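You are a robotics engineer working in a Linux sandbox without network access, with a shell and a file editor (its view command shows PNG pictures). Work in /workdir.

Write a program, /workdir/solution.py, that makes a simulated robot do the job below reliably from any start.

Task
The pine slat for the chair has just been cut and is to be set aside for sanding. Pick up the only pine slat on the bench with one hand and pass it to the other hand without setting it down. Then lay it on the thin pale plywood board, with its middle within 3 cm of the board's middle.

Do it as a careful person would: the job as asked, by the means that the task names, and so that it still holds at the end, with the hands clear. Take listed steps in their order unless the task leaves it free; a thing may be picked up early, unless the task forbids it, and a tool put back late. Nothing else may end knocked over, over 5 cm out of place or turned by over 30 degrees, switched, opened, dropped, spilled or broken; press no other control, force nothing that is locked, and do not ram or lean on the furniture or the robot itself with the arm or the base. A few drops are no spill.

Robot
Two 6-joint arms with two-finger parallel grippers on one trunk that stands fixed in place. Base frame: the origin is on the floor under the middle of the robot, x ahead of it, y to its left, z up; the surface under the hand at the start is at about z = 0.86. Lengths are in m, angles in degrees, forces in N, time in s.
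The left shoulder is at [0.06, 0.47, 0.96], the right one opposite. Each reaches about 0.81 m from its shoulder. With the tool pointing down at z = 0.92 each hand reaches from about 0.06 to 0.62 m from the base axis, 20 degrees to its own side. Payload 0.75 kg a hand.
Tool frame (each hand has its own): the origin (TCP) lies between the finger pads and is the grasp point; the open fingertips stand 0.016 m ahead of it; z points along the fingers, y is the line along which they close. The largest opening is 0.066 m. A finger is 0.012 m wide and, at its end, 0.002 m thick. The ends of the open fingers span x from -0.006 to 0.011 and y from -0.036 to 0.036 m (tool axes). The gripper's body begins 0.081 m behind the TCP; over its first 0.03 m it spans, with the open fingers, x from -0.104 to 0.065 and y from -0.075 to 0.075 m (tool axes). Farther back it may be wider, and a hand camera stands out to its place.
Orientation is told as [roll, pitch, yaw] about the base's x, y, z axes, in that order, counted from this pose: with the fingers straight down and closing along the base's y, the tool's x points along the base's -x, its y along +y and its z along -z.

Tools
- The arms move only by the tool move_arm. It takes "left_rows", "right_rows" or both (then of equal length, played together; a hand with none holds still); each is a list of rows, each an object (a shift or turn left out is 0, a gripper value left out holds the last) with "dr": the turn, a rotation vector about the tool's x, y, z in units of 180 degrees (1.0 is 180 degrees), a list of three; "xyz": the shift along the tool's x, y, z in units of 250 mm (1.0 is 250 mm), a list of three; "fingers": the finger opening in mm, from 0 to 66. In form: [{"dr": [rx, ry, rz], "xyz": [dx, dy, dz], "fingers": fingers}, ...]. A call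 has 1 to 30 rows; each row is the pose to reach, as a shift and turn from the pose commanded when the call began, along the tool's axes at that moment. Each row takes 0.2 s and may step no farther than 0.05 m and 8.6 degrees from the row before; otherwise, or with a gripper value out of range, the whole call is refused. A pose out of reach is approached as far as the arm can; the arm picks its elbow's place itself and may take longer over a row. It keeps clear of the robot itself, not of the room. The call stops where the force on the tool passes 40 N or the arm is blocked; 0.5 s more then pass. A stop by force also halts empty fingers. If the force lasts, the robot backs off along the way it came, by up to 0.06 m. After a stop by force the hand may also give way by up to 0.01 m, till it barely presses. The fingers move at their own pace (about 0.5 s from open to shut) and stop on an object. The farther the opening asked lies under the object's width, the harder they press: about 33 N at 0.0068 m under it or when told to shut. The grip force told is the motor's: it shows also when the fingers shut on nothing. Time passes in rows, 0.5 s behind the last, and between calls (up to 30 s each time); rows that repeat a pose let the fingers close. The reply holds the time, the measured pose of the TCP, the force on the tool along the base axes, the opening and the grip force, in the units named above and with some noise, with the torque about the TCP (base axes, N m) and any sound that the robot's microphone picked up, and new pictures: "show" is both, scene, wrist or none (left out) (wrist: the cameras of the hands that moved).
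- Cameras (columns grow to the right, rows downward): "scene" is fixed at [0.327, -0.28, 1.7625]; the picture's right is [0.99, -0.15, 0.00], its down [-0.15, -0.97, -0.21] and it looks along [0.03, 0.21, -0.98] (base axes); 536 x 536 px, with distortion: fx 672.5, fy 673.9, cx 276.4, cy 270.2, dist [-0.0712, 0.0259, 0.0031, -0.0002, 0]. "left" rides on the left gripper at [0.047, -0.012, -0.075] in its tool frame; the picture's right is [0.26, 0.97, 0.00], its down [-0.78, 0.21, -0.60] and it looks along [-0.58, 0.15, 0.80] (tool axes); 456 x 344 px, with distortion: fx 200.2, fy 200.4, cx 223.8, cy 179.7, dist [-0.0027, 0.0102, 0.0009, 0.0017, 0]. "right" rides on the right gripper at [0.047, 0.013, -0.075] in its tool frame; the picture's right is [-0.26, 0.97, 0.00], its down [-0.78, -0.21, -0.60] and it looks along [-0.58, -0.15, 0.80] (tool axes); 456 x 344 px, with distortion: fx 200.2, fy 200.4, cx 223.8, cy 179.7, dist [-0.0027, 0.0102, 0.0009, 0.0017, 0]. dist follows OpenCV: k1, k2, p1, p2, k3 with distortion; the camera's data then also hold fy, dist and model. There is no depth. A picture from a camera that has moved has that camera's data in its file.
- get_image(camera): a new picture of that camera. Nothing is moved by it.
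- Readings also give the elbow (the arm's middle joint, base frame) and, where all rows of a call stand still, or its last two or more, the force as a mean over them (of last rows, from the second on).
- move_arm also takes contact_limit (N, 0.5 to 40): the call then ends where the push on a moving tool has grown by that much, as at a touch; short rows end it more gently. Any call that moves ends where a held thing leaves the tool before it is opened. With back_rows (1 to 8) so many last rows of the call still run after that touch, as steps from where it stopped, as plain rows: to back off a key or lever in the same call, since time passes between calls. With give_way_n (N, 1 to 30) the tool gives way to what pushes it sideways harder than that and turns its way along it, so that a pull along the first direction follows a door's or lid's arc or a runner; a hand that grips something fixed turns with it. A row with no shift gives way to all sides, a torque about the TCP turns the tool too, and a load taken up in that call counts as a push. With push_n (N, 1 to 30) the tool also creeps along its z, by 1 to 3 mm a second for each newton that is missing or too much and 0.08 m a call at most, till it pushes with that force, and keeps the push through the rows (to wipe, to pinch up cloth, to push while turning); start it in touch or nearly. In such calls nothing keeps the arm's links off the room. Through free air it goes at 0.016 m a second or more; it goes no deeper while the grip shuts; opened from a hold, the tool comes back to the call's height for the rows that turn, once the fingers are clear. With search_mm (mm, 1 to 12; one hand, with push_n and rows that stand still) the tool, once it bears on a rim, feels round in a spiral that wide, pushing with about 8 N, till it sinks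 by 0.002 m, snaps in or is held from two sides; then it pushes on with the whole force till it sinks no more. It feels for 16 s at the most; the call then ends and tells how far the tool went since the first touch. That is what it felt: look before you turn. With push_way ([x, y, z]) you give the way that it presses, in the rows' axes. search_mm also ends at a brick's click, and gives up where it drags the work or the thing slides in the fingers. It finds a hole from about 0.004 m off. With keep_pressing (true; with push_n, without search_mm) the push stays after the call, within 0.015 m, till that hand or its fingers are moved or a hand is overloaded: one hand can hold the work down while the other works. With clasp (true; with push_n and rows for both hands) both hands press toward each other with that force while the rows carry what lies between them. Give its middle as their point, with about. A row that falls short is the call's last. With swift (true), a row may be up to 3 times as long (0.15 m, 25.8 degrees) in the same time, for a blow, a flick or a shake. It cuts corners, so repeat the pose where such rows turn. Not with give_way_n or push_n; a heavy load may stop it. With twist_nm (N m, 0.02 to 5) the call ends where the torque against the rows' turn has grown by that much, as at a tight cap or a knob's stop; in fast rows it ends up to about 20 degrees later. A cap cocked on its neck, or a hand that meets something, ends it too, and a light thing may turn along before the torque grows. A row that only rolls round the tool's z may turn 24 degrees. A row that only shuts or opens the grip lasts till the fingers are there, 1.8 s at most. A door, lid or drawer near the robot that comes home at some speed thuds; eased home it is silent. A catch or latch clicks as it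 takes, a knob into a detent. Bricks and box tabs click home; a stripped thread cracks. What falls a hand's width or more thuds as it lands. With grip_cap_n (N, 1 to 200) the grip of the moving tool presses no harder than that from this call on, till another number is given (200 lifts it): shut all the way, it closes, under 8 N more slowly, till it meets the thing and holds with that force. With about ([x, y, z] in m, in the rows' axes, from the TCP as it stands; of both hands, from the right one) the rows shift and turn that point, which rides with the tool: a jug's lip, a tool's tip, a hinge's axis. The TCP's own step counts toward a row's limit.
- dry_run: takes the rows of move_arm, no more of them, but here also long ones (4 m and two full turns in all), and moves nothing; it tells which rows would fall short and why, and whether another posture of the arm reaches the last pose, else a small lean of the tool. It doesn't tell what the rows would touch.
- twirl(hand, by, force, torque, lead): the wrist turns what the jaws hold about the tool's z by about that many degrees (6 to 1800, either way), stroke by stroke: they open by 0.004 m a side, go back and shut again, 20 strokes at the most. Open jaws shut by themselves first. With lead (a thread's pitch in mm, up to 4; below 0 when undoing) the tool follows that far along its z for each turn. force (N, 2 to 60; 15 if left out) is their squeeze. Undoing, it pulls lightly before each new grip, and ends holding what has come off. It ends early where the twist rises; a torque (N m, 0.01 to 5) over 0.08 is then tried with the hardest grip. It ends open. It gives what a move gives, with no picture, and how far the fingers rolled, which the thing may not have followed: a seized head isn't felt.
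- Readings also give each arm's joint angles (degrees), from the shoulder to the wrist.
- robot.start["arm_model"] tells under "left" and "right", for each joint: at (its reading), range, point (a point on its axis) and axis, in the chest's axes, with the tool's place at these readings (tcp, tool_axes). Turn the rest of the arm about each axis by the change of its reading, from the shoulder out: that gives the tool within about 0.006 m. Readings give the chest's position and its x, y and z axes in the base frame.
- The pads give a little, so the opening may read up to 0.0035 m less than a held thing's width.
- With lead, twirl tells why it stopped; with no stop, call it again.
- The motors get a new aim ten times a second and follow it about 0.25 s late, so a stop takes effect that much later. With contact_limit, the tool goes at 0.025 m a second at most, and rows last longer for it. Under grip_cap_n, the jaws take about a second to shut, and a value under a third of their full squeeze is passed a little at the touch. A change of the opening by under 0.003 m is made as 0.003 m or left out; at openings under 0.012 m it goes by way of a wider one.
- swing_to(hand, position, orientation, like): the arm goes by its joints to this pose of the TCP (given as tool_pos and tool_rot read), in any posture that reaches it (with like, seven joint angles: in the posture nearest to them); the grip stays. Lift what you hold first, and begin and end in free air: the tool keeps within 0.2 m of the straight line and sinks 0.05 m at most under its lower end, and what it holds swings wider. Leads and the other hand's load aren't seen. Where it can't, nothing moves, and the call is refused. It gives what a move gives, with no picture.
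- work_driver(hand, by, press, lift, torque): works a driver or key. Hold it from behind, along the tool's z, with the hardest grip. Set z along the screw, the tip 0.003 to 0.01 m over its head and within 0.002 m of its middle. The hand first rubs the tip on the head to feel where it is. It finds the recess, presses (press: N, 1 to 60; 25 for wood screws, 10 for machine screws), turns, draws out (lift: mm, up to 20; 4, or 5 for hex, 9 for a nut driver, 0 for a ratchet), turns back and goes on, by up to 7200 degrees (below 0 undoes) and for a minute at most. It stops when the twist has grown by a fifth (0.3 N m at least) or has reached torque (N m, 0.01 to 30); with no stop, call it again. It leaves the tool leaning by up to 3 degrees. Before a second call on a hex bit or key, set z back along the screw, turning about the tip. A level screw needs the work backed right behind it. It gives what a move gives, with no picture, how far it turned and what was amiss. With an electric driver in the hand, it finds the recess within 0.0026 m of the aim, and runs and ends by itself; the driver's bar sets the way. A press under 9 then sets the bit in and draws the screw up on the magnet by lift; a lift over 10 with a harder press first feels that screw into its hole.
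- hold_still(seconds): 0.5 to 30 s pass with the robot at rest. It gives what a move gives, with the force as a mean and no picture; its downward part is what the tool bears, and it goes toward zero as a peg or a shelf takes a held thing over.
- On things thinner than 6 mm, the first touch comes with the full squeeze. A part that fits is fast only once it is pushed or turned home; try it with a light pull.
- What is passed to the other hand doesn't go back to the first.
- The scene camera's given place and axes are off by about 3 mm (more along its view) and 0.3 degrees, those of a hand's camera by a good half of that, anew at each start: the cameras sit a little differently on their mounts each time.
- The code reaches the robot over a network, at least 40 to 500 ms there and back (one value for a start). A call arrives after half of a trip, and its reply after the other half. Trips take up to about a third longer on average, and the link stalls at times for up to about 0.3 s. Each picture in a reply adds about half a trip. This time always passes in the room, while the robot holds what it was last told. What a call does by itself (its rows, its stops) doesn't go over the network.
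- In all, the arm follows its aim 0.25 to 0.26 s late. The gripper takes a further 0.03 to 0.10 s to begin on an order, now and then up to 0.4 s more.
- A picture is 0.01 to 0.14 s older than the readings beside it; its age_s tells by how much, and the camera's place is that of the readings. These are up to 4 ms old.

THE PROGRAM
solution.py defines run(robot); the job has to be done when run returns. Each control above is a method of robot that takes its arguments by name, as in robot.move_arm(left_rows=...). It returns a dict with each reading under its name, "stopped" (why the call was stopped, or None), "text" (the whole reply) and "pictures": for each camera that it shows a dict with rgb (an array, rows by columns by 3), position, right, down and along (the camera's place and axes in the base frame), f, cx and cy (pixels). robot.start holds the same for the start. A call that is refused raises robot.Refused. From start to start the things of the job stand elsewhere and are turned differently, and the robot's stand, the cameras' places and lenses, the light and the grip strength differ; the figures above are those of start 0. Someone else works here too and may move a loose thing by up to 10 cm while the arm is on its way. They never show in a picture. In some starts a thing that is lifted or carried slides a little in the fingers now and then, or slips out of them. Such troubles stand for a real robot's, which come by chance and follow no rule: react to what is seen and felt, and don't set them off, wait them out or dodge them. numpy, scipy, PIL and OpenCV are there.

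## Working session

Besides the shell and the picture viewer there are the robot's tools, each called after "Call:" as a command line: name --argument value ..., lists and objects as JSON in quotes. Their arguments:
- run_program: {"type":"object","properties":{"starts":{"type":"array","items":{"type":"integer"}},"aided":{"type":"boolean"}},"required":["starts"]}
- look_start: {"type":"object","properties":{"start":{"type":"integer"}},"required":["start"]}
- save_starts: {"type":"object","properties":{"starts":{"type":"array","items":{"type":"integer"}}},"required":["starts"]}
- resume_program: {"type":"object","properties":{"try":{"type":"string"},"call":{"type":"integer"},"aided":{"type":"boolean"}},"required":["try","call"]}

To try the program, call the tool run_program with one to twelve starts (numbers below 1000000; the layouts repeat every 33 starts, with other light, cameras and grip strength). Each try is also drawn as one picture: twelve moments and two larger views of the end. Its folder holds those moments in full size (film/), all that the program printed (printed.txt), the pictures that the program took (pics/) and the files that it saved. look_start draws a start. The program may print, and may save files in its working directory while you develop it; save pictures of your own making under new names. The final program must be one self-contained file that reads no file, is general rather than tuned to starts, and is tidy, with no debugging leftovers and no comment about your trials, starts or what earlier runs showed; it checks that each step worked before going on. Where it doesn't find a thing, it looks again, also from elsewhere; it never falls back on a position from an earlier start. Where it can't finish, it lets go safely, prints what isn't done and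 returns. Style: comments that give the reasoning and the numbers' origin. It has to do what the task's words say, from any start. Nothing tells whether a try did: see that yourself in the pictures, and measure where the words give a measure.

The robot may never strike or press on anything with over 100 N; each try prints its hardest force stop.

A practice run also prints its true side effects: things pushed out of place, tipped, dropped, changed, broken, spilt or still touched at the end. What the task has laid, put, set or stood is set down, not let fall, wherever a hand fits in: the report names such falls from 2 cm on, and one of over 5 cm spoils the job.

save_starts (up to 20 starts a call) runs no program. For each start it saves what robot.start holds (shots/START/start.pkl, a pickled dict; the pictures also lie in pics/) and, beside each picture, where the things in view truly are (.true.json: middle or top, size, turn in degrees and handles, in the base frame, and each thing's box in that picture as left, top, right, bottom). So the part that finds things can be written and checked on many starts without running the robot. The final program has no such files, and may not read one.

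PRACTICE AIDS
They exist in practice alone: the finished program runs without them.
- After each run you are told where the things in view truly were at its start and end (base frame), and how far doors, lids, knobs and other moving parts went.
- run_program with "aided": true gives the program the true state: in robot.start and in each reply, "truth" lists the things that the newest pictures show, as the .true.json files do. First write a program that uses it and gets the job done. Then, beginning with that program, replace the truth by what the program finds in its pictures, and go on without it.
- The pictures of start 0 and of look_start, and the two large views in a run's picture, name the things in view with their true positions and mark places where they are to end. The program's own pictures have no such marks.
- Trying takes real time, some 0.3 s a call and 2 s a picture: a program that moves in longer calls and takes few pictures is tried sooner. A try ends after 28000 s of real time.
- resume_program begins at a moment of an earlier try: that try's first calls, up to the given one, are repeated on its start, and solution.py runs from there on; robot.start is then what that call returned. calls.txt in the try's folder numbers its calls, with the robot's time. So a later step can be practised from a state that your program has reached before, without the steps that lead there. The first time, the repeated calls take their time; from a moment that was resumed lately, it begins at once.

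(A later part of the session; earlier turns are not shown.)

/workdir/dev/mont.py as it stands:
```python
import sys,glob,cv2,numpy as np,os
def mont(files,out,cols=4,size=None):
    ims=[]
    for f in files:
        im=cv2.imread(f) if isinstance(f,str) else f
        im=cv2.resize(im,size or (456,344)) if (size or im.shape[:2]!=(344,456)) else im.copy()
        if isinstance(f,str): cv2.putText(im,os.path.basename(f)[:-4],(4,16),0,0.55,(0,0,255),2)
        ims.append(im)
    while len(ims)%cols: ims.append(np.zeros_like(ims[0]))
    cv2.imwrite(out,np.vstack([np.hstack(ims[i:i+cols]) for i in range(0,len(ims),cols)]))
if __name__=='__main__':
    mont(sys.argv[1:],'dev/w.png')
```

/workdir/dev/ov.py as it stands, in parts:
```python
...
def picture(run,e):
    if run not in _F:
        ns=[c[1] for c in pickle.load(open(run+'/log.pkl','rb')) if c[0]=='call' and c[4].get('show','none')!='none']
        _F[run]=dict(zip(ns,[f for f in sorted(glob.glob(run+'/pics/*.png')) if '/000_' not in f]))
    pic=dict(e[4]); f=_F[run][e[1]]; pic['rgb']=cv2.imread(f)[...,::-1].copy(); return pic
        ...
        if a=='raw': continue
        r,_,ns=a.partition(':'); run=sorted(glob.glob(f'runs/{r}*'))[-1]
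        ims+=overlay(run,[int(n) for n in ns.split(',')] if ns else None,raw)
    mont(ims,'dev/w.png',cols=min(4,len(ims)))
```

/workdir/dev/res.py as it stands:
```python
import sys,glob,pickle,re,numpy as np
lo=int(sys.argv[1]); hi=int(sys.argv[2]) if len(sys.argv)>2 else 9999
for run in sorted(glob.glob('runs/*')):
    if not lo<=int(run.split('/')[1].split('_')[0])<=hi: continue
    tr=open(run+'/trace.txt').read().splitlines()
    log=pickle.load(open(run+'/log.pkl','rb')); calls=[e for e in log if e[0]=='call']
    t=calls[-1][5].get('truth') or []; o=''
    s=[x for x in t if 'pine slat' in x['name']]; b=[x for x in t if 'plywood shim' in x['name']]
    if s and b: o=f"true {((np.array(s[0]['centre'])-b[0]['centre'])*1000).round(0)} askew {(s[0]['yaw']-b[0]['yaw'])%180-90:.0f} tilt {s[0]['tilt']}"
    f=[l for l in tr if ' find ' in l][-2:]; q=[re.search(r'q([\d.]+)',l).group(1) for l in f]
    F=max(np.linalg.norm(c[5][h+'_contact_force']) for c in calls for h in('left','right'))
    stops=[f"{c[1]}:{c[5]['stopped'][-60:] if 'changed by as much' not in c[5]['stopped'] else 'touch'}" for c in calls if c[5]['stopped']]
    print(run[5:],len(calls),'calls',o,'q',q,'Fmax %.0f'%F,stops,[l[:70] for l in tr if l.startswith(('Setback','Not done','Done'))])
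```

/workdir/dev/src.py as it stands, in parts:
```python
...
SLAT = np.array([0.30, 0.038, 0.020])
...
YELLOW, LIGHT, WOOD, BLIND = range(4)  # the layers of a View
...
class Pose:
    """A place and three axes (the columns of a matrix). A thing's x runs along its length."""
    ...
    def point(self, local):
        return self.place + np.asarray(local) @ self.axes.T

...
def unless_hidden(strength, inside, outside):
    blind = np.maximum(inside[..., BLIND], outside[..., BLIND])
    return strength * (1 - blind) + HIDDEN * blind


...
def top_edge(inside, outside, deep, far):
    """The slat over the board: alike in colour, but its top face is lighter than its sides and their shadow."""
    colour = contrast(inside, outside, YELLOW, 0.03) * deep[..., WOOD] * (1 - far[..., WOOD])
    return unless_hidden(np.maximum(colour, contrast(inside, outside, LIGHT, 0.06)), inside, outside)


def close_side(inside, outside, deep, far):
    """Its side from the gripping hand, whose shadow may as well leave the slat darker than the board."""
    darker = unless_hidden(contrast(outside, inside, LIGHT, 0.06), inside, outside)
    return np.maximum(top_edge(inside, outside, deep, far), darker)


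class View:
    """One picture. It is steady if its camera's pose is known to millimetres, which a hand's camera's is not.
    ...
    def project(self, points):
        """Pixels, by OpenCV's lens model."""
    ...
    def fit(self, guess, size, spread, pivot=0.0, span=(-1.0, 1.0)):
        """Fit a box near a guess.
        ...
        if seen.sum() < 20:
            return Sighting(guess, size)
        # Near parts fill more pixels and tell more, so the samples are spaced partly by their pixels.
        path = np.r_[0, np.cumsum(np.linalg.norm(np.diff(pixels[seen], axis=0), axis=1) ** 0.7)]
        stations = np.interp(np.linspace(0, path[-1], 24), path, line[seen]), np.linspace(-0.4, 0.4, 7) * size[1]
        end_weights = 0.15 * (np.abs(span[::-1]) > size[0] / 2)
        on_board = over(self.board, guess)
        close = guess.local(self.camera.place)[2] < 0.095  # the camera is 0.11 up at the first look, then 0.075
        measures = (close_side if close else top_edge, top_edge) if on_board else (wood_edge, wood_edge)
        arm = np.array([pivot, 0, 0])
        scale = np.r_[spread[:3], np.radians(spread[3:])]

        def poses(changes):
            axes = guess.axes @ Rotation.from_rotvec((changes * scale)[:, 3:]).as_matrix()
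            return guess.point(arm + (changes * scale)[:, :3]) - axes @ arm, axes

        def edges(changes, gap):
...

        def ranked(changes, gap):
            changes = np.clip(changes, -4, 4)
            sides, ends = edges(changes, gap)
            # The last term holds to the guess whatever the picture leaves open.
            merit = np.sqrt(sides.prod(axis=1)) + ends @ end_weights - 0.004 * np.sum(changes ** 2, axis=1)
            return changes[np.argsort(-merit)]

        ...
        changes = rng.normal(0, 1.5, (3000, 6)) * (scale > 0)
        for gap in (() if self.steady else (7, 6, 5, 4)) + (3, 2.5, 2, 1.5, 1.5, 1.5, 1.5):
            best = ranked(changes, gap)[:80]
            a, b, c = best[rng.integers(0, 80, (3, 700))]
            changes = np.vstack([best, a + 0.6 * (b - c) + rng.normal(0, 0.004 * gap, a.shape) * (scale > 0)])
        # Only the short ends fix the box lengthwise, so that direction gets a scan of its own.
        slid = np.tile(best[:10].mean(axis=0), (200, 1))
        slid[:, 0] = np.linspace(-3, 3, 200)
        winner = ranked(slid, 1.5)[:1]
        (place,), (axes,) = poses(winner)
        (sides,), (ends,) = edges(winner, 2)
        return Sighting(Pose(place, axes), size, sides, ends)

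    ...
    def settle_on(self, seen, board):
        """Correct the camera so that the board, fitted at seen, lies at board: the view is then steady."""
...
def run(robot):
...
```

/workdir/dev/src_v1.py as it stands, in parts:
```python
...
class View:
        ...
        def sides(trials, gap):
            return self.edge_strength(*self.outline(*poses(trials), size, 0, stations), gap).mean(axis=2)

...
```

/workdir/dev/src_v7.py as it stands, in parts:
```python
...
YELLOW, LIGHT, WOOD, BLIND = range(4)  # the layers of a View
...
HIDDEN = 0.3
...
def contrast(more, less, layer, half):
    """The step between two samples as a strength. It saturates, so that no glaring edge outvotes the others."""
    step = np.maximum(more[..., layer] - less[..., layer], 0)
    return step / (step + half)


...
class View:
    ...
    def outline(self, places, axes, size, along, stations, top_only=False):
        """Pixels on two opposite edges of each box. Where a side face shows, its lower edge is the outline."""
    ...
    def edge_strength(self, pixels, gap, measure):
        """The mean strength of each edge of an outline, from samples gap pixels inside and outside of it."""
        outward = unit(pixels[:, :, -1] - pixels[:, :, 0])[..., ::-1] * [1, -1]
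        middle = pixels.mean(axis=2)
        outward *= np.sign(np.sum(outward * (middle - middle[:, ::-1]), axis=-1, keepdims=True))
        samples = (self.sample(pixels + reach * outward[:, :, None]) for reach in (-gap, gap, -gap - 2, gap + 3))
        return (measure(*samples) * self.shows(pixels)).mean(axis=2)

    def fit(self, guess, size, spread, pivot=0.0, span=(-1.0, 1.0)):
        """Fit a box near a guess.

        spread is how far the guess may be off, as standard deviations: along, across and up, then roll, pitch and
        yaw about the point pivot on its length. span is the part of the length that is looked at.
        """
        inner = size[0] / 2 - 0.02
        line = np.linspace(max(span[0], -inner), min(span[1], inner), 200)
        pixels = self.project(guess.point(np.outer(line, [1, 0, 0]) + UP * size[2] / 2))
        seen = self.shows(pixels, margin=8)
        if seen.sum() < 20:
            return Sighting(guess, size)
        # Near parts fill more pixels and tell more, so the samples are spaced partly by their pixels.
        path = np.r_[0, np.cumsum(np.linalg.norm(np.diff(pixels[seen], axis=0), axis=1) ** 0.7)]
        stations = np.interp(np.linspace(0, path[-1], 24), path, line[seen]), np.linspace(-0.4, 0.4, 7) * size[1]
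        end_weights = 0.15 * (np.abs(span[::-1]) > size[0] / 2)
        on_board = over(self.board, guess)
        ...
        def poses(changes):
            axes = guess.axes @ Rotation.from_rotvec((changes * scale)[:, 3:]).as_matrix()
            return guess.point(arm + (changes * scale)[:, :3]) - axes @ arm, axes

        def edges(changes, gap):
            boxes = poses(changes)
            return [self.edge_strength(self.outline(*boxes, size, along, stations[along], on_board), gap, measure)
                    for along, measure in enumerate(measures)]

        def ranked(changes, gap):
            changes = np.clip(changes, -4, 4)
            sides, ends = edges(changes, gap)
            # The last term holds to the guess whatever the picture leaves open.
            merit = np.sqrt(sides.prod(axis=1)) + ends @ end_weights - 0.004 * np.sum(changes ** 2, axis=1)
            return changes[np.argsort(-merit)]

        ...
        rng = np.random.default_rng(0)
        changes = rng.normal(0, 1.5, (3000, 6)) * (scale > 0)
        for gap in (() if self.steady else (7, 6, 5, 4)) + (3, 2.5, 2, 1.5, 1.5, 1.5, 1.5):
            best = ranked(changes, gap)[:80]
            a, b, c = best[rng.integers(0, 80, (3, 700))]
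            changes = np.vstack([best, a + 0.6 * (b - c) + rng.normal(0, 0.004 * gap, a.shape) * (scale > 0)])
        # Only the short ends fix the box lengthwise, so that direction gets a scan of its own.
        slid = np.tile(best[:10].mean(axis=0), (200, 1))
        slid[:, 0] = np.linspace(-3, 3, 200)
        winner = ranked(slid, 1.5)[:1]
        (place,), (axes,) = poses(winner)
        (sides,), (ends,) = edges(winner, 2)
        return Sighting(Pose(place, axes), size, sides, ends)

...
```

Call:
run_program --starts '[134,148,149,150,151,152]' --aided true

```text
start 134: the program ran to its end; ended at 193 s after 87 calls; force stops 0; side effects: none; picture: runs/024_start134/film.png
truly, at the start (base frame, m): rough cut pine slat middle [0.684, -0.247, 0.87], turned -22.0 degrees; plywood shim middle [0.516, 0.033, 0.864], turned 96.0 degrees; spare clamp pad middle [0.575, 0.188, 0.974], turned -65.0 degrees; white pail middle [0.68, 0.228, 0.903], turned -90.0 degrees; filler tub lid middle [0.682, 0.365, 0.972], turned -60.0 degrees; wood filler tub middle [0.682, 0.365, 0.917], turned -60.0 degrees; steel lacing needle middle [0.679, -0.618, 0.863], turned 90.0 degrees; bar clamp middle [0.787, 0.371, 1.029], turned 39.0 degrees; bar clamp jaw middle [0.779, 0.365, 0.934], slid to -0.0006 (shut -0.016, open 0.227)
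truly, at the end (base frame, m): rough cut pine slat middle [0.511, 0.038, 0.879], turned -165.0 degrees; plywood shim middle [0.516, 0.033, 0.864], turned 96.0 degrees; alcohol bottle cap middle [0.66, 0.475, 1.014], turned -55.0 degrees; spare clamp pad middle [0.575, 0.188, 0.974], turned -65.0 degrees; filler tub lid middle [0.682, 0.365, 0.972], turned -60.0 degrees; toolbox latch middle [0.663, 0.593, 1.009], turned to 0.0 degrees (shut 0.0, open 100.0); wood filler tub middle [0.682, 0.365, 0.917], turned -60.0 degrees; toolbox handle middle [0.667, 0.658, 1.072], turned to -0.0 degrees (shut 0.0, open 90.0)
truly, parts that move: bar clamp jaw slides from -16 (shut) to 227 (open) mm: -0.6 at the start, -0.6 to -0.6 on the way, -0.6 at the end; toolbox latch turns from 0 (shut) to 100 (open) degrees: 0 at the start, 0 to 0 on the way, 0 at the end; toolbox handle turns from 0 (shut) to 90 (open) degrees: -0 at the start, -0 to -0 on the way, -0 at the end
hook repick slat
Setback: the slat's near end is not where it was
Done: the slat has been passed and lies on the middle of the board.

start 148: the program ran to its end; ended at 252 s after 107 calls; force stops 0; side effects: none; picture: runs/024_start148/film.png
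truly, at the start (base frame, m): rough cut pine slat middle [0.468, -0.104, 0.87], turned -22.0 degrees; plywood shim middle [0.454, 0.062, 0.864], turned -90.0 degrees; spare clamp pad middle [0.475, 0.187, 0.974], turned -65.0 degrees; filler tub lid middle [0.582, 0.365, 0.972], turned -60.0 degrees; white pail middle [0.58, 0.228, 0.903], turned -90.0 degrees; wood filler tub middle [0.582, 0.365, 0.917], turned -60.0 degrees; grey shop rag middle [0.698, 0.034, 0.874], its own corners [[0.624, 0.095, 0.88], [0.677, 0.035, 0.861], [0.735, -0.052, 0.861], [0.774, 0.068, 0.872]], 40% lying open; rubbing alcohol bottle middle [0.56, 0.475, 0.939], turned -55.0 degrees
truly, at the end (base frame, m): rough cut pine slat middle [0.439, 0.056, 0.879], turned -178.0 degrees; plywood shim middle [0.455, 0.063, 0.864], turned -90.0 degrees; spare clamp pad middle [0.475, 0.187, 0.974], turned -65.0 degrees; filler tub lid middle [0.582, 0.365, 0.972], turned -60.0 degrees; rubbing alcohol bottle middle [0.56, 0.475, 0.939], turned -55.0 degrees; wood filler tub middle [0.582, 0.365, 0.917], turned -60.0 degrees; white pail middle [0.58, 0.228, 0.903], turned -90.0 degrees; toolbox lid middle [0.57, 0.7, 1.049], turned to -0.0 degrees (shut 0.0, open 105.0); bar clamp middle [0.687, 0.371, 1.029], turned 39.0 degrees; bar clamp jaw middle [0.679, 0.364, 0.934], slid to -0.0006 (shut -0.016, open 0.227); white spray bottle middle [0.686, 0.44, 0.994], turned -128.0 degrees; black toolbox middle [0.57, 0.7, 0.927], turned -4.0 degrees; bar clamp middle [0.707, 0.347, 1.027], turned 35.0 degrees; bar clamp jaw middle [0.698, 0.341, 0.928], slid to -0.0006 (shut -0.01, open 0.23)
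truly, parts that move: toolbox latch turns from 0 (shut) to 100 (open) degrees: 0 at the start, 0 to 0 on the way, 0 at the end; toolbox lid turns from 0 (shut) to 105 (open) degrees: -0 at the start, -0 to -0 on the way, -0 at the end; white spray bottle trigger turns from 0 (shut) to 22 (open) degrees: -0 at the start, -0 to -0 on the way, -0 at the end; bar clamp jaw slides from -16 (shut) to 227 (open) mm: -0.6 at the start, -0.6 to -0.6 on the way, -0.6 at the end; bar clamp screw handle turns from -180 (shut) to 1440 (open) degrees: 0 at the start, 0 to 0 on the way, 0 at the end; toolbox handle turns from 0 (shut) to 90 (open) degrees: -0 at the start, -0 to -0 on the way, -0 at the end; blue spray bottle trigger turns from 0 (shut) to 22 (open) degrees: -0 at the start, -0 to -0 on the way, -0 at the end; bar clamp jaw slides from -10 (shut) to 230 (open) mm: -0.6 at the start, -0.6 to -0.6 on the way, -0.6 at the end
hook slip1 slip2
Setback: the slat has slipped out of the fingers
Setback: the slat has slipped out of the fingers
Done: the slat has been passed and lies on the middle of the board.

start 149: the program ran to its end; ended at 194 s after 87 calls; force stops 0; side effects: none; picture: runs/024_start149/film.png
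truly, at the start (base frame, m): rough cut pine slat middle [0.585, -0.259, 0.87], turned -22.0 degrees; plywood shim middle [0.466, -0.058, 0.864], turned -91.0 degrees; spare clamp pad middle [0.575, 0.138, 0.974], turned -65.0 degrees
truly, at the end (base frame, m): rough cut pine slat middle [0.457, -0.055, 0.879], turned 179.0 degrees; plywood shim middle [0.466, -0.058, 0.864], turned -91.0 degrees; spare clamp pad middle [0.575, 0.138, 0.974], turned -65.0 degrees; rubbing alcohol bottle middle [0.66, 0.425, 0.939], turned -55.0 degrees; filler tub lid middle [0.682, 0.315, 0.972], turned -60.0 degrees
truly, parts that move: toolbox latch turns from 0 (shut) to 100 (open) degrees: 0 at the start, 0 to 0 on the way, 0 at the end; toolbox handle turns from 0 (shut) to 90 (open) degrees: -0 at the start, -0 to -0 on the way, -0 at the end
hook slip1 slip2
Setback: the slat has slipped out of the fingers
Setback: the slat has slipped out of the fingers
Done: the slat has been passed and lies on the middle of the board.

start 150: the program ran to its end; ended at 186 s after 80 calls; force stops 0; side effects: none; picture: runs/024_start150/film.png
truly, at the start (base frame, m): rough cut pine slat middle [0.544, -0.096, 0.87], turned -22.0 degrees; plywood shim middle [0.554, 0.112, 0.864], turned -90.0 degrees; spare clamp pad middle [0.575, 0.237, 0.974], turned -65.0 degrees; steel lacing needle middle [0.679, -0.568, 0.863], turned 90.0 degrees; white pail middle [0.68, 0.278, 0.903], turned -90.0 degrees
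truly, at the end (base frame, m): rough cut pine slat middle [0.557, 0.117, 0.879], turned -161.0 degrees; plywood shim middle [0.554, 0.112, 0.864], turned -90.0 degrees; spare clamp pad middle [0.575, 0.237, 0.974], turned -65.0 degrees; filler tub lid middle [0.682, 0.415, 0.972], turned -60.0 degrees; rubbing alcohol bottle middle [0.66, 0.525, 0.939], turned -55.0 degrees; wood filler tub middle [0.682, 0.415, 0.917], turned -60.0 degrees
truly, parts that move: bar clamp jaw slides from -10 (shut) to 230 (open) mm: -0.6 at the start, -0.6 to -0.6 on the way, -0.6 at the end; bar clamp screw handle turns from -180 (shut) to 1440 (open) degrees: 0 at the start, 0 to 0 on the way, 0 at the end; bar clamp jaw slides from -16 (shut) to 227 (open) mm: -0.6 at the start, -0.6 to -0.6 on the way, -0.6 at the end
hook repick slat
Setback: the slat's near end is not where it was
Done: the slat has been passed and lies on the middle of the board.

start 151: the program ran to its end; ended at 204 s after 87 calls; force stops 0; side effects: none; picture: runs/024_start151/film.png
truly, at the start (base frame, m): rough cut pine slat middle [0.58, -0.124, 0.87], turned -22.0 degrees; plywood shim middle [0.465, 0.053, 0.864], turned -88.0 degrees; spare clamp pad middle [0.475, 0.237, 0.974], turned -65.0 degrees; steel lacing needle middle [0.579, -0.568, 0.863], turned 90.0 degrees; white pail middle [0.58, 0.278, 0.903], turned -90.0 degrees; lacing cord middle [0.701, -0.662, 0.863]; pine offcut middle [0.665, -0.85, 0.87], turned -70.0 degrees; filler tub lid middle [0.582, 0.415, 0.972], turned -60.0 degrees; wood filler tub middle [0.582, 0.415, 0.917], turned -60.0 degrees; pine offcut middle [0.675, -0.92, 0.87], turned -125.0 degrees; grey shop rag middle [0.698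, 0.084, 0.874], its own corners [[0.624, 0.145, 0.88], [0.677, 0.085, 0.861], [0.735, -0.002, 0.861], [0.774, 0.118, 0.872]], 40% lying open
truly, at the end (base frame, m): rough cut pine slat middle [0.464, 0.05, 0.879], turned -177.0 degrees; plywood shim middle [0.464, 0.056, 0.864], turned -89.0 degrees; spare clamp pad middle [0.475, 0.237, 0.974], turned -65.0 degrees; white pail middle [0.58, 0.278, 0.903], turned -90.0 degrees; steel lacing needle middle [0.579, -0.568, 0.863], turned 90.0 degrees
truly, parts that move: bar clamp jaw slides from -16 (shut) to 227 (open) mm: -0.6 at the start, -0.6 to -0.6 on the way, -0.6 at the end; bar clamp screw handle turns from -180 (shut) to 1440 (open) degrees: 0 at the start, 0 to 0 on the way, 0 at the end; bar clamp jaw slides from -10 (shut) to 230 (open) mm: -0.6 at the start, -0.6 to -0.6 on the way, -0.6 at the end; toolbox latch turns from 0 (shut) to 100 (open) degrees: 0 at the start, 0 to 0 on the way, 0 at the end; toolbox handle turns from 0 (shut) to 90 (open) degrees: -0 at the start, -0 to -0 on the way, -0 at the end; blue spray bottle trigger turns from 0 (shut) to 22 (open) degrees: -0 at the start, -0 to -0 on the way, -0 at the end
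hook slip1 slip2
Setback: the slat has slipped out of the fingers
Setback: the slat has slipped out of the fingers
Done: the slat has been passed and lies on the middle of the board.

start 152: the program ran to its end; ended at 175 s after 84 calls; force stops 0; side effects: none; picture: runs/024_start152/film.png
truly, at the start (base frame, m): rough cut pine slat middle [0.596, -0.264, 0.87], turned -22.0 degrees; plywood shim middle [0.504, 0.062, 0.864], turned -90.0 degrees; spare clamp pad middle [0.525, 0.188, 0.974], turned -65.0 degrees; white pail middle [0.63, 0.228, 0.903], turned -90.0 degrees; filler tub lid middle [0.632, 0.365, 0.972], turned -60.0 degrees; wood filler tub middle [0.632, 0.365, 0.917], turned -60.0 degrees; alcohol bottle cap middle [0.61, 0.475, 1.014], turned -55.0 degrees; rubbing alcohol bottle middle [0.61, 0.475, 0.939], turned -55.0 degrees; bar clamp middle [0.737, 0.371, 1.029], turned 39.0 degrees; bar clamp jaw middle [0.729, 0.365, 0.934], slid to -0.0006 (shut -0.016, open 0.227); bar clamp middle [0.757, 0.347, 1.027], turned 35.0 degrees; bar clamp jaw middle [0.748, 0.341, 0.928], slid to -0.0006 (shut -0.01, open 0.23); bar clamp screw handle middle [0.763, 0.393, 0.983], turned to 0.0 degrees (shut -180.0, open 1440.0); grey shop rag middle [0.748, 0.034, 0.874], its own corners [[0.674, 0.096, 0.88], [0.727, 0.035, 0.861], [0.785, -0.052, 0.861], [0.824, 0.068, 0.872]], 40% lying open
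truly, at the end (base frame, m): rough cut pine slat middle [0.502, 0.056, 0.879], turned -169.0 degrees; plywood shim middle [0.502, 0.064, 0.864], turned -90.0 degrees; alcohol bottle cap middle [0.61, 0.475, 1.014], turned -55.0 degrees; spare clamp pad middle [0.525, 0.188, 0.974], turned -65.0 degrees; filler tub lid middle [0.632, 0.365, 0.972], turned -60.0 degrees; rubbing alcohol bottle middle [0.61, 0.475, 0.939], turned -55.0 degrees; toolbox latch middle [0.613, 0.593, 1.009], turned to 0.0 degrees (shut 0.0, open 100.0); wood filler tub middle [0.632, 0.365, 0.917], turned -60.0 degrees; toolbox handle middle [0.617, 0.658, 1.072], turned to -0.0 degrees (shut 0.0, open 90.0); white pail middle [0.63, 0.228, 0.903], turned -90.0 degrees; toolbox lid middle [0.619, 0.7, 1.049], turned to -0.0 degrees (shut 0.0, open 105.0)
truly, parts that move: bar clamp jaw slides from -16 (shut) to 227 (open) mm: -0.6 at the start, -0.6 to -0.6 on the way, -0.6 at the end; bar clamp jaw slides from -10 (shut) to 230 (open) mm: -0.6 at the start, -0.6 to -0.6 on the way, -0.6 at the end; bar clamp screw handle turns from -180 (shut) to 1440 (open) degrees: 0 at the start, 0 to 0 on the way, 0 at the end; toolbox latch turns from 0 (shut) to 100 (open) degrees: 0 at the start, 0 to 0 on the way, 0 at the end; toolbox handle turns from 0 (shut) to 90 (open) degrees: -0 at the start, -0 to -0 on the way, -0 at the end; toolbox lid turns from 0 (shut) to 105 (open) degrees: -0 at the start, -0 to -0 on the way, -0 at the end
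hook repick slat
Setback: the slat's near end is not where it was
Done: the slat has been passed and lies on the middle of the board.
```

```bash
cd /workdir && python3 dev/res.py 24 | cut -c1-110; grep -E "Setback|HOOK|watch<|refine<spot|find|let_go<lay|regard" runs/024_start148/trace.txt | grep -v "refine<find" | cut -c1-190 | sed -n '8,60p'
```

```text
024_start134 87 calls true [-5.  5. 15.] askew 9 tilt 0 q ['0.68', '0.71'] Fmax 31 [] ["Setback: the slat's ne
024_start148 107 calls true [-16.  -7.  15.] askew 2 tilt 180 q ['0.72', '0.64'] Fmax 26 [] ['Setback: the sla
024_start149 87 calls true [-9.  3. 15.] askew 0 tilt 0 q ['0.61', '0.69'] Fmax 34 [] ['Setback: the slat has 
024_start150 80 calls true [ 3.  5. 15.] askew 19 tilt 0 q ['0.53', '0.68'] Fmax 30 [] ["Setback: the slat's n
024_start151 87 calls true [ 0. -6. 15.] askew 2 tilt 0 q ['0.56', '0.65'] Fmax 34 [] ['Setback: the slat has 
024_start152 84 calls true [ 0. -8. 15.] askew 11 tilt 0 q ['0.54', '0.67'] Fmax 29 [] ["Setback: the slat's n
 23    find scene [300.  20.  38.] q0.75 sides[70.9 90.2] ends[61.3 71.3] at[448.8 -59.5 888. ] 56.0
 34    fit right S regard_grip<pick sides[80.6 80.6] ends[80.8  0. ] d[ 9.5  1.7 -6.3] ypr[ 0.1 -1.2 -0.3] tcp[-66.4  -1.8  22.5] [ -0.3 -33.8   0.4]
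 37    fit right S regard_grip<hand_over sides[83.1 85.6] ends[90.3  0. ] d[ 4.1 -0.2 -0.2] ypr[ 0.  -0.3 -0.2] tcp[-61.3  -1.7  22.7] [ -0.4 -33.5   0.6]
 51    fit left S regard_grip<hand_over sides[79.4 71.3] ends[91.4  0. ] d[ 8.9 -0.3  0.8] ypr[0.9 0.4 0.1] tcp[-53.5   0.5  15.2] [ -0.9 -35.4  -0.1]
HOOK drop left
Setback: the slat has slipped out of the fingers
 60    find scene [270. 140.   9.] q0.63 sides[76.4 49.5] ends[76.5 58. ] at[449.   62.9 864.5] 0.4
 60    find scene [300.  38.  20.] q0.70 sides[63.8 72.1] ends[91.8 62.7] at[426.3   3.4 879. ] -21.9
 71    fit left S regard_grip<pick sides[75.3 73.8] ends[79.7  0. ] d[19.4  2.6 -0.4] ypr[-0.6  0.2 -1.3] tcp[-75.3  -3.1  10.7] [ -0.3 -35.2   1.6]
 75    find scene [270. 140.   9.] q0.54 sides[65.3 75.9] ends[50.4 21.1] at[455.1  63.1 864.5] 1.2
 75    fit scene S watch<lay_down sides[56.  72.8] ends[66.2 34. ] d[16.8 -9.  -4.3] ypr[-0.5 -0.2  0. ] at[467.5  56.4 915.1] 4.9
 83    find scene [270. 140.   9.] q0.63 sides[64.6 75.8] ends[75.8 32.9] at[448.9  62.5 864.5] 1.2
 83    fit scene S watch<lay_down sides[60.9 73.5] ends[56.8 30. ] d[21.   2.4  0. ] ypr[-1.2  0.   0. ] at[471.2  62.  879. ] 2.5
 94    find scene [270. 140.   9.] q0.64 sides[68.2 73.4] ends[75.4 37.9] at[455.4  62.9 864.5] -0.0
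 94    fit scene S watch<lay_down sides[64.8 75.4] ends[30.  37.5] d[-24.3  -5.3   0. ] ypr[-1.4  0.   0. ] at[429.4  45.9 879. ] 2.8
102    find scene [270. 140.   9.] q0.62 sides[62.6 74.4] ends[76.3 33.9] at[450.4  62.3 864.5] 1.5
102    fit scene S watch<lay_down sides[60.7 73.3] ends[56.4 30. ] d[18.8  6.9  0. ] ypr[-0.8  0.   0. ] at[469.9  64.1 879. ] 3.4
104 t246 let_go<lay_down Lx6 [359.9  70.6 954.8] [ -0.4 -35.5   6.2] F[ 0.7  2.  -8.9] w66.0 g0 S[0.439, 0.056, 0.879] y-178.0 t180
107    find scene [270. 140.   9.] q0.72 sides[76.  75.6] ends[74.  58.1] at[449.5  63.3 864.5] 0.4
107    fit scene S refine<spot_slat sides[66.2 85.1] ends[41.1 30. ] d[-0.6 -6.3  0. ] ypr[-1.2  0.   0. ] at[469.6  57.8 879. ] 2.2
107    find scene [300.  38.  20.] q0.64 sides[69.2 87.4] ends[30.  64.9] at[432.2  56.3 879. ] 2.5
```

```bash
cd /workdir && cat > dev/t27.py <<'EOF'
import sys,pickle,glob; sys.path.insert(0,'dev')
import cv2,numpy as np
from src import *
from ov import picture,draw
from mont import mont
ims=[]
for a in sys.argv[1:]:
    r,ns=a.split(':'); run=sorted(glob.glob(f'runs/{r}*'))[-1]; log=pickle.load(open(run+'/log.pkl','rb'))
    for n in ns.split(','):
        e=[e for e in log if e[0]=='fit' and e[1]==int(n) and e[3].startswith(('watch','refine<spot'))][-1]; pic=picture(run,e)
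        v=View(pic,True); v.camera=Pose(*pic['cam']); k=3; im=cv2.resize(pic['rgb'][...,::-1],None,fx=k,fy=k,interpolation=cv2.INTER_CUBIC)
        P=Pose(*e[10]); c=P.point(SLAT/2*[[1,1,1],[1,-1,1],[-1,-1,1],[-1,1,1]])
        for p in v.project(c): cv2.circle(im,tuple(((p+.5)*k-.5).round().astype(int)),3,(0,0,255),-1)
        c=(v.project(P.place)*k).astype(int); x=int(np.clip(c[0]-400,0,536*k-800)); y=int(np.clip(c[1]-220,0,536*k-440)); im=im[y:y+440,x:x+800].copy(); cv2.putText(im,f'{r} {n}',(4,430),0,.6,(0,160,0),2); ims.append(im)
mont(ims,'dev/w.png',cols=2)
EOF
python3 dev/t27.py 024_start148:75,83,94,107
```

```text
(no output)
```

View /workdir/dev/w.png

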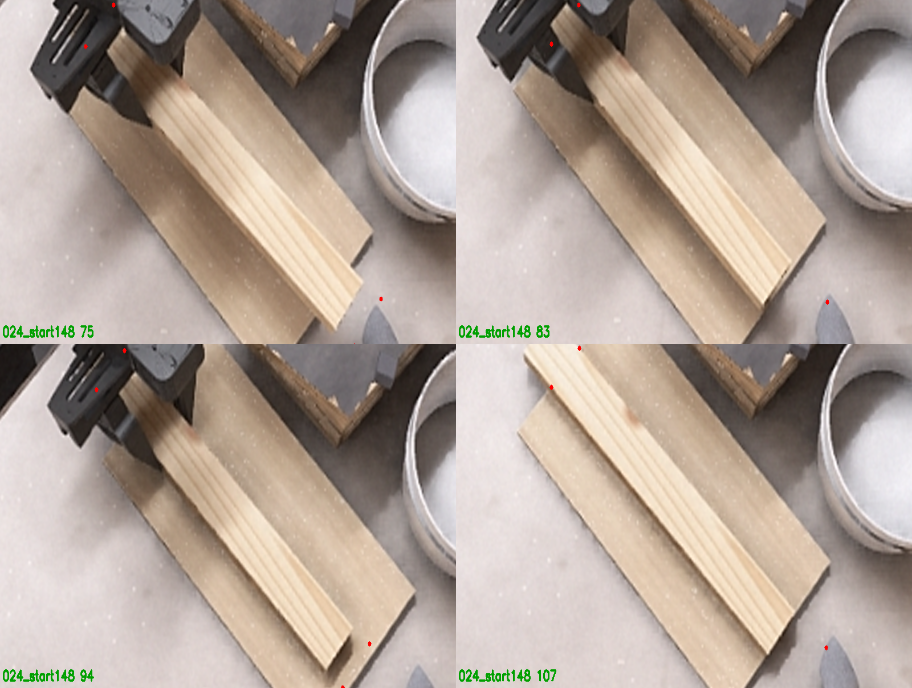

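```bash
cd /workdir && cat > dev/t28.py <<'EOF'
# slat-on-board fits (watch, final check) against the truth, for source modules given as arguments
import sys,pickle,glob,os,importlib; sys.path.insert(0,'dev')
import cv2,numpy as np
from ov import picture
from multiprocessing import Pool
cv2.setNumThreads(1); np.set_printoptions(precision=1,suppress=True,linewidth=200)
M=[importlib.import_module(n) for n in sys.argv[1].split(',')]
def one(run):
    if not os.path.exists(run+'/log.pkl'): return []
    log=pickle.load(open(run+'/log.pkl','rb')); out=[]; S=B=None; rng=np.random.default_rng(int(run.split('start')[1]))
    for e in log:
        if e[0]=='call':
            S=None
            for t in e[5].get('truth') or []:
                if 'pine slat' in t['name']: S=t
                if 'plywood shim' in t['name']: B=t
        if e[0]!='fit' or not e[3].startswith(('watch','refine<spot')) or not S or not B or not e[4].get('board') or 'cam' not in e[4]: continue
        pic=picture(run,e); b=e[4]['board']; true=np.array(S['centre'])+(b[0]-B['centre'])*[1,1,0]; A=e[5][1]
        if np.linalg.norm(true-e[5][0])>0.06: continue
        kind='final' if e[3].startswith('refine') else 'hover' if e[7][2]>0 else 'down'
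        vs=[]
        for m in M:
            v=m.View(pic,True); v.camera=m.Pose(*pic['cam']); v.settle_on(m.Pose(*b),m.Pose(*b)); vs.append(v)
        for k in range(2):
            g=e[5][0]+A[:,0]*((true-e[5][0])@A[:,0]+rng.normal()*e[7][0]) if k else e[5][0]; o=[]
            for m,v in zip(M,vs):
                f=v.fit(m.Pose(g,A),e[6],e[7],e[8],e[9]); o.append([*((f.pose.place-true)@A)[:2]*1000*np.sign(A[0,0]),*f.ends*100])
            out.append((kind,run[5:],e[1],e[2],k,(g-true)@A[:,0]*1000*np.sign(A[0,0]),np.array(o)))
    return out
with Pool(2) as p: R=sum(p.map(one,sorted(sum((glob.glob('runs/'+g) for g in '01[2-9]*,02*'.split(',')),[])),1),[])
for kind in ('hover','down','final'):
    A=np.array([r[6] for r in R if r[0]==kind]); print(kind,len(A),'guess sd %.1f'%np.std([r[5] for r in R if r[0]==kind]))
    for i,m in enumerate(M): print('  ',m.__name__,'mean',A[:,i,:2].mean(0),'sd',A[:,i,:2].std(0),'>8:',(abs(A[:,i,0])>8).sum(),'>15:',(abs(A[:,i,0])>15).sum(),'max %.0f'%abs(A[:,i,0]).max())
for r in sorted(R,key=lambda r:-abs(r[6][-1,0]))[:int(sys.argv[2])]: print(*r[:5],'g%.0f'%r[5],*r[6])
EOF
python3 - <<'EOF'
s=open('/workdir/dev/src.py').read()
def rep(a,b):
    global s
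    assert s.count(a)==1,(s.count(a),a)
    s=s.replace(a,b)
rep("""        def ranked(changes, gap):
""","""        def ranked(changes, gap, side_weight=1.0):
""")
rep("merit = np.sqrt(sides.prod(axis=1)) + ends @ end_weights","merit = side_weight * np.sqrt(sides.prod(axis=1)) + ends @ end_weights")
rep("winner = ranked(slid, 1.5)[:1]","winner = ranked(slid, 1.5, 0.0)[:1]")
open('/workdir/dev/va.py','w').write(s)
rep("""def close_side(""","""def top_end(inside, outside, deep, far):
    return unless_hidden(top_edge(inside, outside, deep, far) * (0.15 + 0.85 * deep[..., WOOD]), inside, outside)


def close_side(""")
rep("else top_edge, top_edge) if","else top_edge, top_end) if")
open('/workdir/dev/vb.py','w').write(s)
EOF
time python3 dev/t28.py src,va,vb 16
```

```text
hover 154 guess sd 13.0
   src mean [2.5 1.5] sd [10.1  4.1] >8: 42 >15: 23 max 44
   va mean [1.3 1.5] sd [10.8  4.1] >8: 42 >15: 21 max 38
   vb mean [-0.   1.7] sd [8.5 4.8] >8: 31 >15: 9 max 39
down 176 guess sd 10.2
   src mean [0.7 0.3] sd [7.1 1.7] >8: 23 >15: 7 max 42
   va mean [0.7 0.3] sd [8.5 1.7] >8: 15 >15: 5 max 62
   vb mean [0.  0.5] sd [6.  1.8] >8: 14 >15: 4 max 43
final 42 guess sd 8.0
   src mean [-0.1 -0.2] sd [5.9 0.8] >8: 1 >15: 1 max 36
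   va mean [ 0.  -0.2] sd [6.3 0.8] >8: 1 >15: 1 max 38
   vb mean [ 0.1 -0.2] sd [6.2 0.8] >8: 1 >15: 1 max 38
down 018_start119 52 scene 1 g18 [ 3.   0.8 30.  28.6] [43.1  0.8 19.8 66.1] [42.8  1.   2.9 60.2]
hover 016_start73 46 right 0 g-14 [-31.8   9.   52.4  80.6] [-31.5   9.   50.7  85.3] [-38.9  18.9  59.6  30. ]
hover 019_start98 97 right 1 g8 [43.8 11.  83.4 28.8] [38.3 11.  83.5 30.2] [38.3 11.6 83.2 27.9]
final 024_start148 107 scene 0 g36 [35.8 -0.4 41.1 30. ] [38.5 -0.4 50.1 30. ] [38.2 -0.4  7.5 30. ]
hover 016_start73 46 right 1 g-13 [-31.3   7.3  49.4  81.9] [-31.3   7.3  49.4  81.9] [-36.6  14.1  57.7  30. ]
hover 018_start122 34 scene 0 g-37 [-24.7   3.1  30.   27.2] [-24.7   3.1  30.   27.2] [-33.    3.8  30.   25.9]
down 024_start148 94 scene 0 g42 [17.9 -0.9 30.  37.5] [62.3 -0.9 50.8 30. ] [28.8 -0.6 30.  30. ]
hover 018_start122 34 scene 1 g-22 [-15.3   3.5  30.   27.2] [-25.4   3.5  30.   27.8] [-21.1   3.8  30.   28. ]
hover 024_start134 41 scene 0 g17 [ 4.8  0.4 31.4 47.8] [ 7.7  0.4 30.1 47.3] [20.4  3.2 30.  24.3]
hover 012_start105 35 scene 0 g12 [ 3.1 -4.1 30.  46.6] [ 3.1 -4.1 30.  46.6] [19.4 -4.2 30.  26.7]
hover 019_start98 97 right 0 g-16 [19.5  6.5 77.9 14.7] [19.5  6.5 77.9 14.7] [19.4  6.  75.5 16.9]
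down 018_start122 52 scene 0 g-15 [-10.5   0.6  30.   15.6] [-10.5   0.6  30.   15.6] [-18.    0.7  30.   25.9]
hover 019_start73 93 scene 1 g4 [ 6.5 12.8 73.3 31.2] [ 5.4 12.8 71.7 37.4] [15.5 21.2 62.9 29.2]
down 018_start73 84 scene 0 g24 [10.1 -0.5 30.  36.8] [11.6 -0.5 30.  36.8] [15.5  0.4 30.  26.7]
down 012_start104 46 scene 0 g16 [14.  -0.  29.2 41.4] [13.7 -0.  29.4 41.1] [14.5  0.1 28.5 25.8]
hover 019_start73 93 scene 0 g-4 [ 5.7 12.9 72.6 36.5] [ 5.7 12.9 72.6 36.5] [14.3 20.8 62.6 29.6]
real	1m15.672s
user	2m23.802s
sys	0m1.827s
```

```bash
cd /workdir && cat > dev/mk.py <<'EOF'
def mk(name,weight,wood_end):
    s=open('/workdir/dev/src_v7.py').read()
    def rep(a,b):
        nonlocal s
        assert s.count(a)==1,(s.count(a),a)
        s=s.replace(a,b)
    rep("""        def edges(changes, gap):
            boxes = poses(changes)
            return [self.edge_strength(self.outline(*boxes, size, along, stations[along], on_board), gap, measure)
                    for along, measure in enumerate(measures)]

        def ranked(changes, gap):
            changes = np.clip(changes, -4, 4)
            sides, ends = edges(changes, gap)
            # The last term holds to the guess whatever the picture leaves open.
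            merit = np.sqrt(sides.prod(axis=1)) + ends @ end_weights - 0.004 * np.sum(changes ** 2, axis=1)
""","""        def edges(changes, gap, stations=stations):
            boxes = poses(changes)
            return [self.edge_strength(self.outline(*boxes, size, along, stations[along], on_board), gap, measure)
                    for along, measure in enumerate(measures)]

        def ranked(changes, gap, stations=stations, weight=1):
            changes = np.clip(changes, -4, 4)
            sides, ends = edges(changes, gap, stations)
            # The last term holds to the guess whatever the picture leaves open.
            merit = weight * np.sqrt(sides.prod(axis=1)) + ends @ end_weights - 0.004 * np.sum(changes ** 2, axis=1)
""")
    rep("winner = ranked(slid, 1.5)[:1]",f"winner = ranked(slid, 1.5, (np.linspace(-0.5, 0.5, 150) * size[0], stations[1]), {weight})[:1]")
    if wood_end:
        rep("""def close_side(""","""def top_end(inside, outside, deep, far):
    return np.minimum(top_edge(inside, outside, deep, far), HIDDEN + deep[..., WOOD])


def close_side(""")
        rep("else top_edge, top_edge) if","else top_edge, top_end) if")
    open(f'/workdir/dev/{name}.py','w').write(s)
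mk('va',3,0); mk('vc',6,0); mk('vd',3,1); mk('ve',6,1)
EOF
python3 dev/mk.py; time python3 dev/t28.py va,vc,vd,ve 16
```

```text
hover 154 guess sd 13.0
   va mean [3.2 1.5] sd [10.5  4.1] >8: 45 >15: 24 max 44
   vc mean [4.5 1.5] sd [11.9  4.1] >8: 52 >15: 34 max 44
   vd mean [2.8 1.6] sd [9.3 4.4] >8: 37 >15: 17 max 44
   ve mean [4.2 1.6] sd [10.9  4.4] >8: 44 >15: 27 max 44
down 176 guess sd 10.2
   va mean [0.4 0.3] sd [5.5 1.7] >8: 21 >15: 4 max 33
   vc mean [0.6 0.3] sd [6.3 1.7] >8: 22 >15: 6 max 35
   vd mean [0.  0.5] sd [5.2 1.8] >8: 22 >15: 3 max 25
   ve mean [0.1 0.5] sd [5.1 1.8] >8: 22 >15: 3 max 25
final 42 guess sd 8.0
   va mean [ 0.  -0.2] sd [6.2 0.8] >8: 1 >15: 1 max 37
   vc mean [-0.7 -0.2] sd [3.  0.8] >8: 1 >15: 0 max 12
   vd mean [-0.6 -0.2] sd [2.9 0.8] >8: 1 >15: 0 max 12
   ve mean [-0.7 -0.2] sd [3.  0.8] >8: 1 >15: 0 max 12
hover 019_start98 97 right 1 g8 [43.8 11.  83.4 28.8] [43.8 11.  83.4 28.8] [43.8 12.  83.5 28.9] [43.8 12.  83.5 28.9]
hover 013_start115 33 scene 1 g12 [-4.1  6.  31.4 37. ] [41.4  6.  15.7 30. ] [40.3  6.2 14.7 30. ] [40.3  6.2 14.7 30. ]
hover 013_start115 33 scene 0 g7 [-3.8  5.7 31.2 38.4] [39.6  5.7 12.8 30. ] [ 2.7  6.9 30.  34.1] [40.3  6.9 14.8 30. ]
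hover 024_start152 42 scene 0 g4 [20.   2.7 21.4 39.8] [34.1  2.7 12.3 30. ] [ 0.4  2.3 45.7 32.9] [33.7  2.3 12.1 30. ]
hover 016_start101 34 scene 0 g-1 [33.5  4.7  9.7 47.6] [33.1  4.7  9.2 46.3] [33.5  4.4 10.2 47.6] [33.5  4.4 10.2 47.6]
hover 020_start129 73 scene 0 g10 [18.   0.8 30.  38.5] [18.7  0.8 29.7 36. ] [16.3  0.9 30.  30. ] [31.2  0.9  1.  44.2]
hover 018_start122 34 scene 0 g-37 [-24.7   3.1  30.   27.2] [-26.5   3.1  30.   31.6] [-27.2   3.7  30.   28.1] [-27.2   3.7  30.   28.1]
hover 018_start123 46 scene 0 g-4 [-4.1  3.6 30.  29. ] [-28.3   3.6   4.3  58.7] [-6.6  3.6 31.8 25.6] [-26.5   3.6   6.6  30. ]
hover 022_start134 64 scene 0 g16 [25.7  1.8 30.  44.6] [25.7  1.8 30.  44.6] [23.5  1.9 30.  29.3] [25.7  1.9 29.9 30. ]
hover 022_start134 64 scene 1 g13 [25.5  2.1 30.  44.6] [25.5  2.1 30.  44.6] [25.5  1.9 30.  30. ] [25.5  1.9 30.  30. ]
down 024_start148 94 scene 0 g42 [17.9 -0.9 30.  37.5] [17.9 -0.9 30.  37.5] [25.5 -0.6 30.  30. ] [25.5 -0.6 30.  30. ]
hover 019_start119 75 scene 1 g-10 [25.6  1.7 21.5 30. ] [25.6  1.7 21.5 30. ] [-1.6  3.3 60.  28.9] [24.9  3.3 20.1 30. ]
hover 018_start119 40 scene 1 g-10 [22.4  1.1 38.1 30. ] [22.4  1.1 38.1 30. ] [23.5  1.4 29.  30. ] [23.9  1.4 29.3 30. ]
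hover 018_start119 40 scene 0 g-10 [22.   1.3 37.4 30. ] [22.   1.3 37.4 30. ] [22.4  1.5 27.6 30. ] [23.5  1.5 29.2 30. ]
hover 024_start152 42 scene 1 g-12 [ 1.9  2.8 47.7 39. ] [19.6  2.8 20.8 40.7] [ 0.4  2.5 45.2 32.9] [20.7  2.5 21.4 29.7]
hover 024_start152 67 scene 1 g2 [ 2.9  3.6 76.8 36.1] [18.1  3.6 20.9 36.3] [ 3.3  4.  76.6 30. ] [20.6  4.  21.  30. ]
real	1m30.176s
user	2m49.350s
sys	0m1.521s
```

```bash
cd /workdir && cat > dev/mk.py <<'EOF'
def mk(name,span,side_weight,endw=0.15,rng=3):
    s=open('/workdir/dev/src_v7.py').read()
    def rep(a,b):
        nonlocal s
        assert s.count(a)==1,(s.count(a),a)
        s=s.replace(a,b)
    rep("""        def ranked(changes, gap):
""","""        def ranked(changes, gap, side_weight=1.0):
""")
    rep("merit = np.sqrt(sides.prod(axis=1)) + ends @ end_weights",f"merit = side_weight * np.sqrt(sides.prod(axis=1)) + ends @ end_weights * (1 if side_weight==1 else {endw/0.15})")
    rep("winner = ranked(slid, 1.5)[:1]",f"winner = ranked(slid, 1.5, {side_weight})[:1]")
    rep("np.linspace(-3, 3, 200)",f"np.linspace(-{rng}, {rng}, 200)")
    rep("""def close_side(""","""def top_end(inside, outside, deep, far):
    colour = contrast(inside, outside, YELLOW, 0.03) * (1 - far[..., WOOD])
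    return unless_hidden(np.maximum(colour, contrast(inside, outside, LIGHT, 0.06)) * (0.15 + 0.85 * deep[..., WOOD]), inside, outside)


def close_side(""")
    rep("else top_edge, top_edge) if","else top_edge, top_end) if")
    if span is not None: rep("        inner = size[0] / 2 - 0.02\n",f"        inner = size[0] / 2 - 0.02\n        if pivot and self.steady: span=({span},1.0)\n")
    open(f'/workdir/dev/{name}.py','w').write(s)
mk('va',-0.14,0); mk('vc',-0.03,0); mk('vd',-0.03,1); mk('ve',-0.03,0,0.3,4)
EOF
python3 dev/mk.py; time python3 dev/t28.py va,vc,vd,ve 16
```

```text
hover 154 guess sd 13.0
   va mean [1.  2.1] sd [8.6 4.8] >8: 35 >15: 10 max 47
   vc mean [0.3 1.2] sd [8.6 3.9] >8: 38 >15: 9 max 34
   vd mean [-1.   1.2] sd [10.   3.9] >8: 50 >15: 22 max 34
   ve mean [0.  1.2] sd [8.6 3.9] >8: 35 >15: 10 max 34
down 176 guess sd 10.2
   va mean [0.4 0.5] sd [4.4 1.8] >8: 6 >15: 3 max 28
   vc mean [0.3 0.5] sd [4.4 1.5] >8: 6 >15: 3 max 28
   vd mean [-2.   0.5] sd [5.  1.5] >8: 20 >15: 3 max 21
   ve mean [-0.2  0.5] sd [3.4 1.5] >8: 1 >15: 1 max 15
final 42 guess sd 8.0
   va mean [ 0.  -0.2] sd [6.2 0.8] >8: 1 >15: 1 max 38
   vc mean [ 0.  -0.2] sd [6.2 0.8] >8: 1 >15: 1 max 38
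   vd mean [-0.1 -0.2] sd [5.8 0.8] >8: 1 >15: 1 max 35
   ve mean [ 0.  -0.2] sd [6.3 0.8] >8: 1 >15: 1 max 38
final 024_start148 107 scene 0 g36 [38.  -0.4  7.5 30. ] [38.  -0.4  7.5 30. ] [35.1 -0.4  5.5 30. ] [38.2 -0.4  7.5 30. ]
hover 016_start73 46 right 0 g-14 [-9.9 17.1 54.7 15.3] [-33.6   4.3  57.6  28.8] [-17.3   4.3  39.8   7.9] [-33.8   4.3  57.5  29.2]
hover 018_start122 34 scene 0 g-37 [-31.5   3.7  30.   26.6] [-33.8   5.1  30.   27. ] [-33.8   5.1  30.   27. ] [-33.7   5.1  30.   27.1]
hover 016_start73 46 right 1 g-13 [-7.9 18.3 56.4 11.6] [-32.4   4.5  58.8  23.3] [-18.7   4.5  43.3   8.5] [-32.5   4.5  58.9  23.6]
hover 019_start98 97 right 1 g8 [33.7  9.8 82.8 24.5] [27.4  9.5 83.1 17.2] [30.6  9.5 83.3 22. ] [29.   9.5 83.4 19. ]
hover 018_start122 34 scene 1 g-22 [-21.8   3.5  30.   28.7] [-21.9   3.9  30.   28.1] [-20.1   3.9  30.   29.2] [-21.9   3.9  30.   28.1]
hover 019_start98 51 right 1 g-13 [12.   6.2 84.6 35.2] [18.6  4.8 84.3 26.7] [22.2  4.8 85.5  8.6] [20.9  4.8 85.3  8.6]
hover 019_start98 51 right 0 g-11 [12.1  6.2 84.7 35.1] [19.   5.1 84.5 24.2] [22.6  5.1 85.5  8.6] [20.8  5.1 85.3  9.5]
hover 012_start106 40 scene 0 g21 [19.3 -4.7 79.8 15.2] [20.7 -4.6 79.6  7.4] [21.4 -4.6 79.5  5.9] [20.6 -4.6 79.6  7.6]
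hover 016_start98 39 right 1 g-13 [ 8.1  5.4 77.9 35.4] [13.5  5.7 78.5 38.5] [18.2  5.7 77.1 18.3] [16.6  5.7 76.6 28.6]
hover 016_start98 39 right 0 g-13 [ 7.2  4.8 77.7 34.4] [14.8  5.  77.  35.1] [17.3  5.  76.7 24.4] [15.8  5.  76.6 31.5]
down 018_start122 52 scene 0 g-15 [-15.3   0.4  30.   23.2] [-15.4   1.3  30.   24.6] [-9.   1.3 30.  18.3] [-15.4   1.3  30.   24.7]
hover 018_start126 55 scene 1 g1 [ 2.4  6.5 33.3 13.9] [ 2.8  5.1 28.5 15.8] [ 2.8  5.1 28.5 15.8] [-14.9   5.1  30.    7.6]
hover 013_start112 39 scene 1 g-16 [-15.1  -2.1  30.   25.4] [-14.6  -2.7  30.   24.2] [-14.6  -2.7  30.   24.2] [-14.6  -2.7  30.   24.4]
hover 016_start25 37 right 1 g4 [ 0.1 -4.4 78.8 75.7] [14.4  1.6 78.8  0. ] [16.6  1.6 79.2  0. ] [14.5  1.6 78.8  0. ]
hover 016_start112 37 scene 1 g-16 [-14.5   2.2  30.    5.9] [-14.1   0.7  30.    4.9] [-13.    0.7  30.    6.1] [-14.4   0.7  30.    4.7]
real	1m50.645s
user	3m30.218s
sys	0m2.136s
```

```bash
cd /workdir && sed -i "s/^mk('va'.*/mk('va',None,0,0.3,4); mk('vc',-0.14,0,0.3,4); mk('vd',-0.14,0,0.3,3); mk('ve',-0.06,0,0.3,4)/" dev/mk.py && python3 dev/mk.py; time python3 dev/t28.py va,vc,vd,ve 0
```

```text
hover 154 guess sd 13.0
   va mean [0.1 1.7] sd [8.4 4.5] >8: 32 >15: 10 max 39
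   vc mean [0.4 2.1] sd [7.5 4.8] >8: 31 >15: 7 max 36
   vd mean [0.4 2.1] sd [7.5 4.8] >8: 30 >15: 7 max 36
   ve mean [1.3 2. ] sd [8.6 4.1] >8: 37 >15: 15 max 34
down 176 guess sd 10.2
   va mean [-0.2  0.5] sd [6.5 1.8] >8: 13 >15: 4 max 45
   vc mean [-0.1  0.5] sd [3.6 1.8] >8: 2 >15: 1 max 15
   vd mean [0.  0.5] sd [4.1 1.8] >8: 3 >15: 2 max 28
   ve mean [-0.2  0.6] sd [3.4 1.8] >8: 1 >15: 1 max 15
final 42 guess sd 8.0
   va mean [ 0.  -0.2] sd [6.3 0.8] >8: 1 >15: 1 max 38
   vc mean [ 0.  -0.2] sd [6.3 0.8] >8: 1 >15: 1 max 38
   vd mean [-0.  -0.2] sd [6.3 0.8] >8: 1 >15: 1 max 38
   ve mean [ 0.  -0.2] sd [6.3 0.8] >8: 1 >15: 1 max 38
real	1m39.787s
user	3m8.136s
sys	0m2.047s
```

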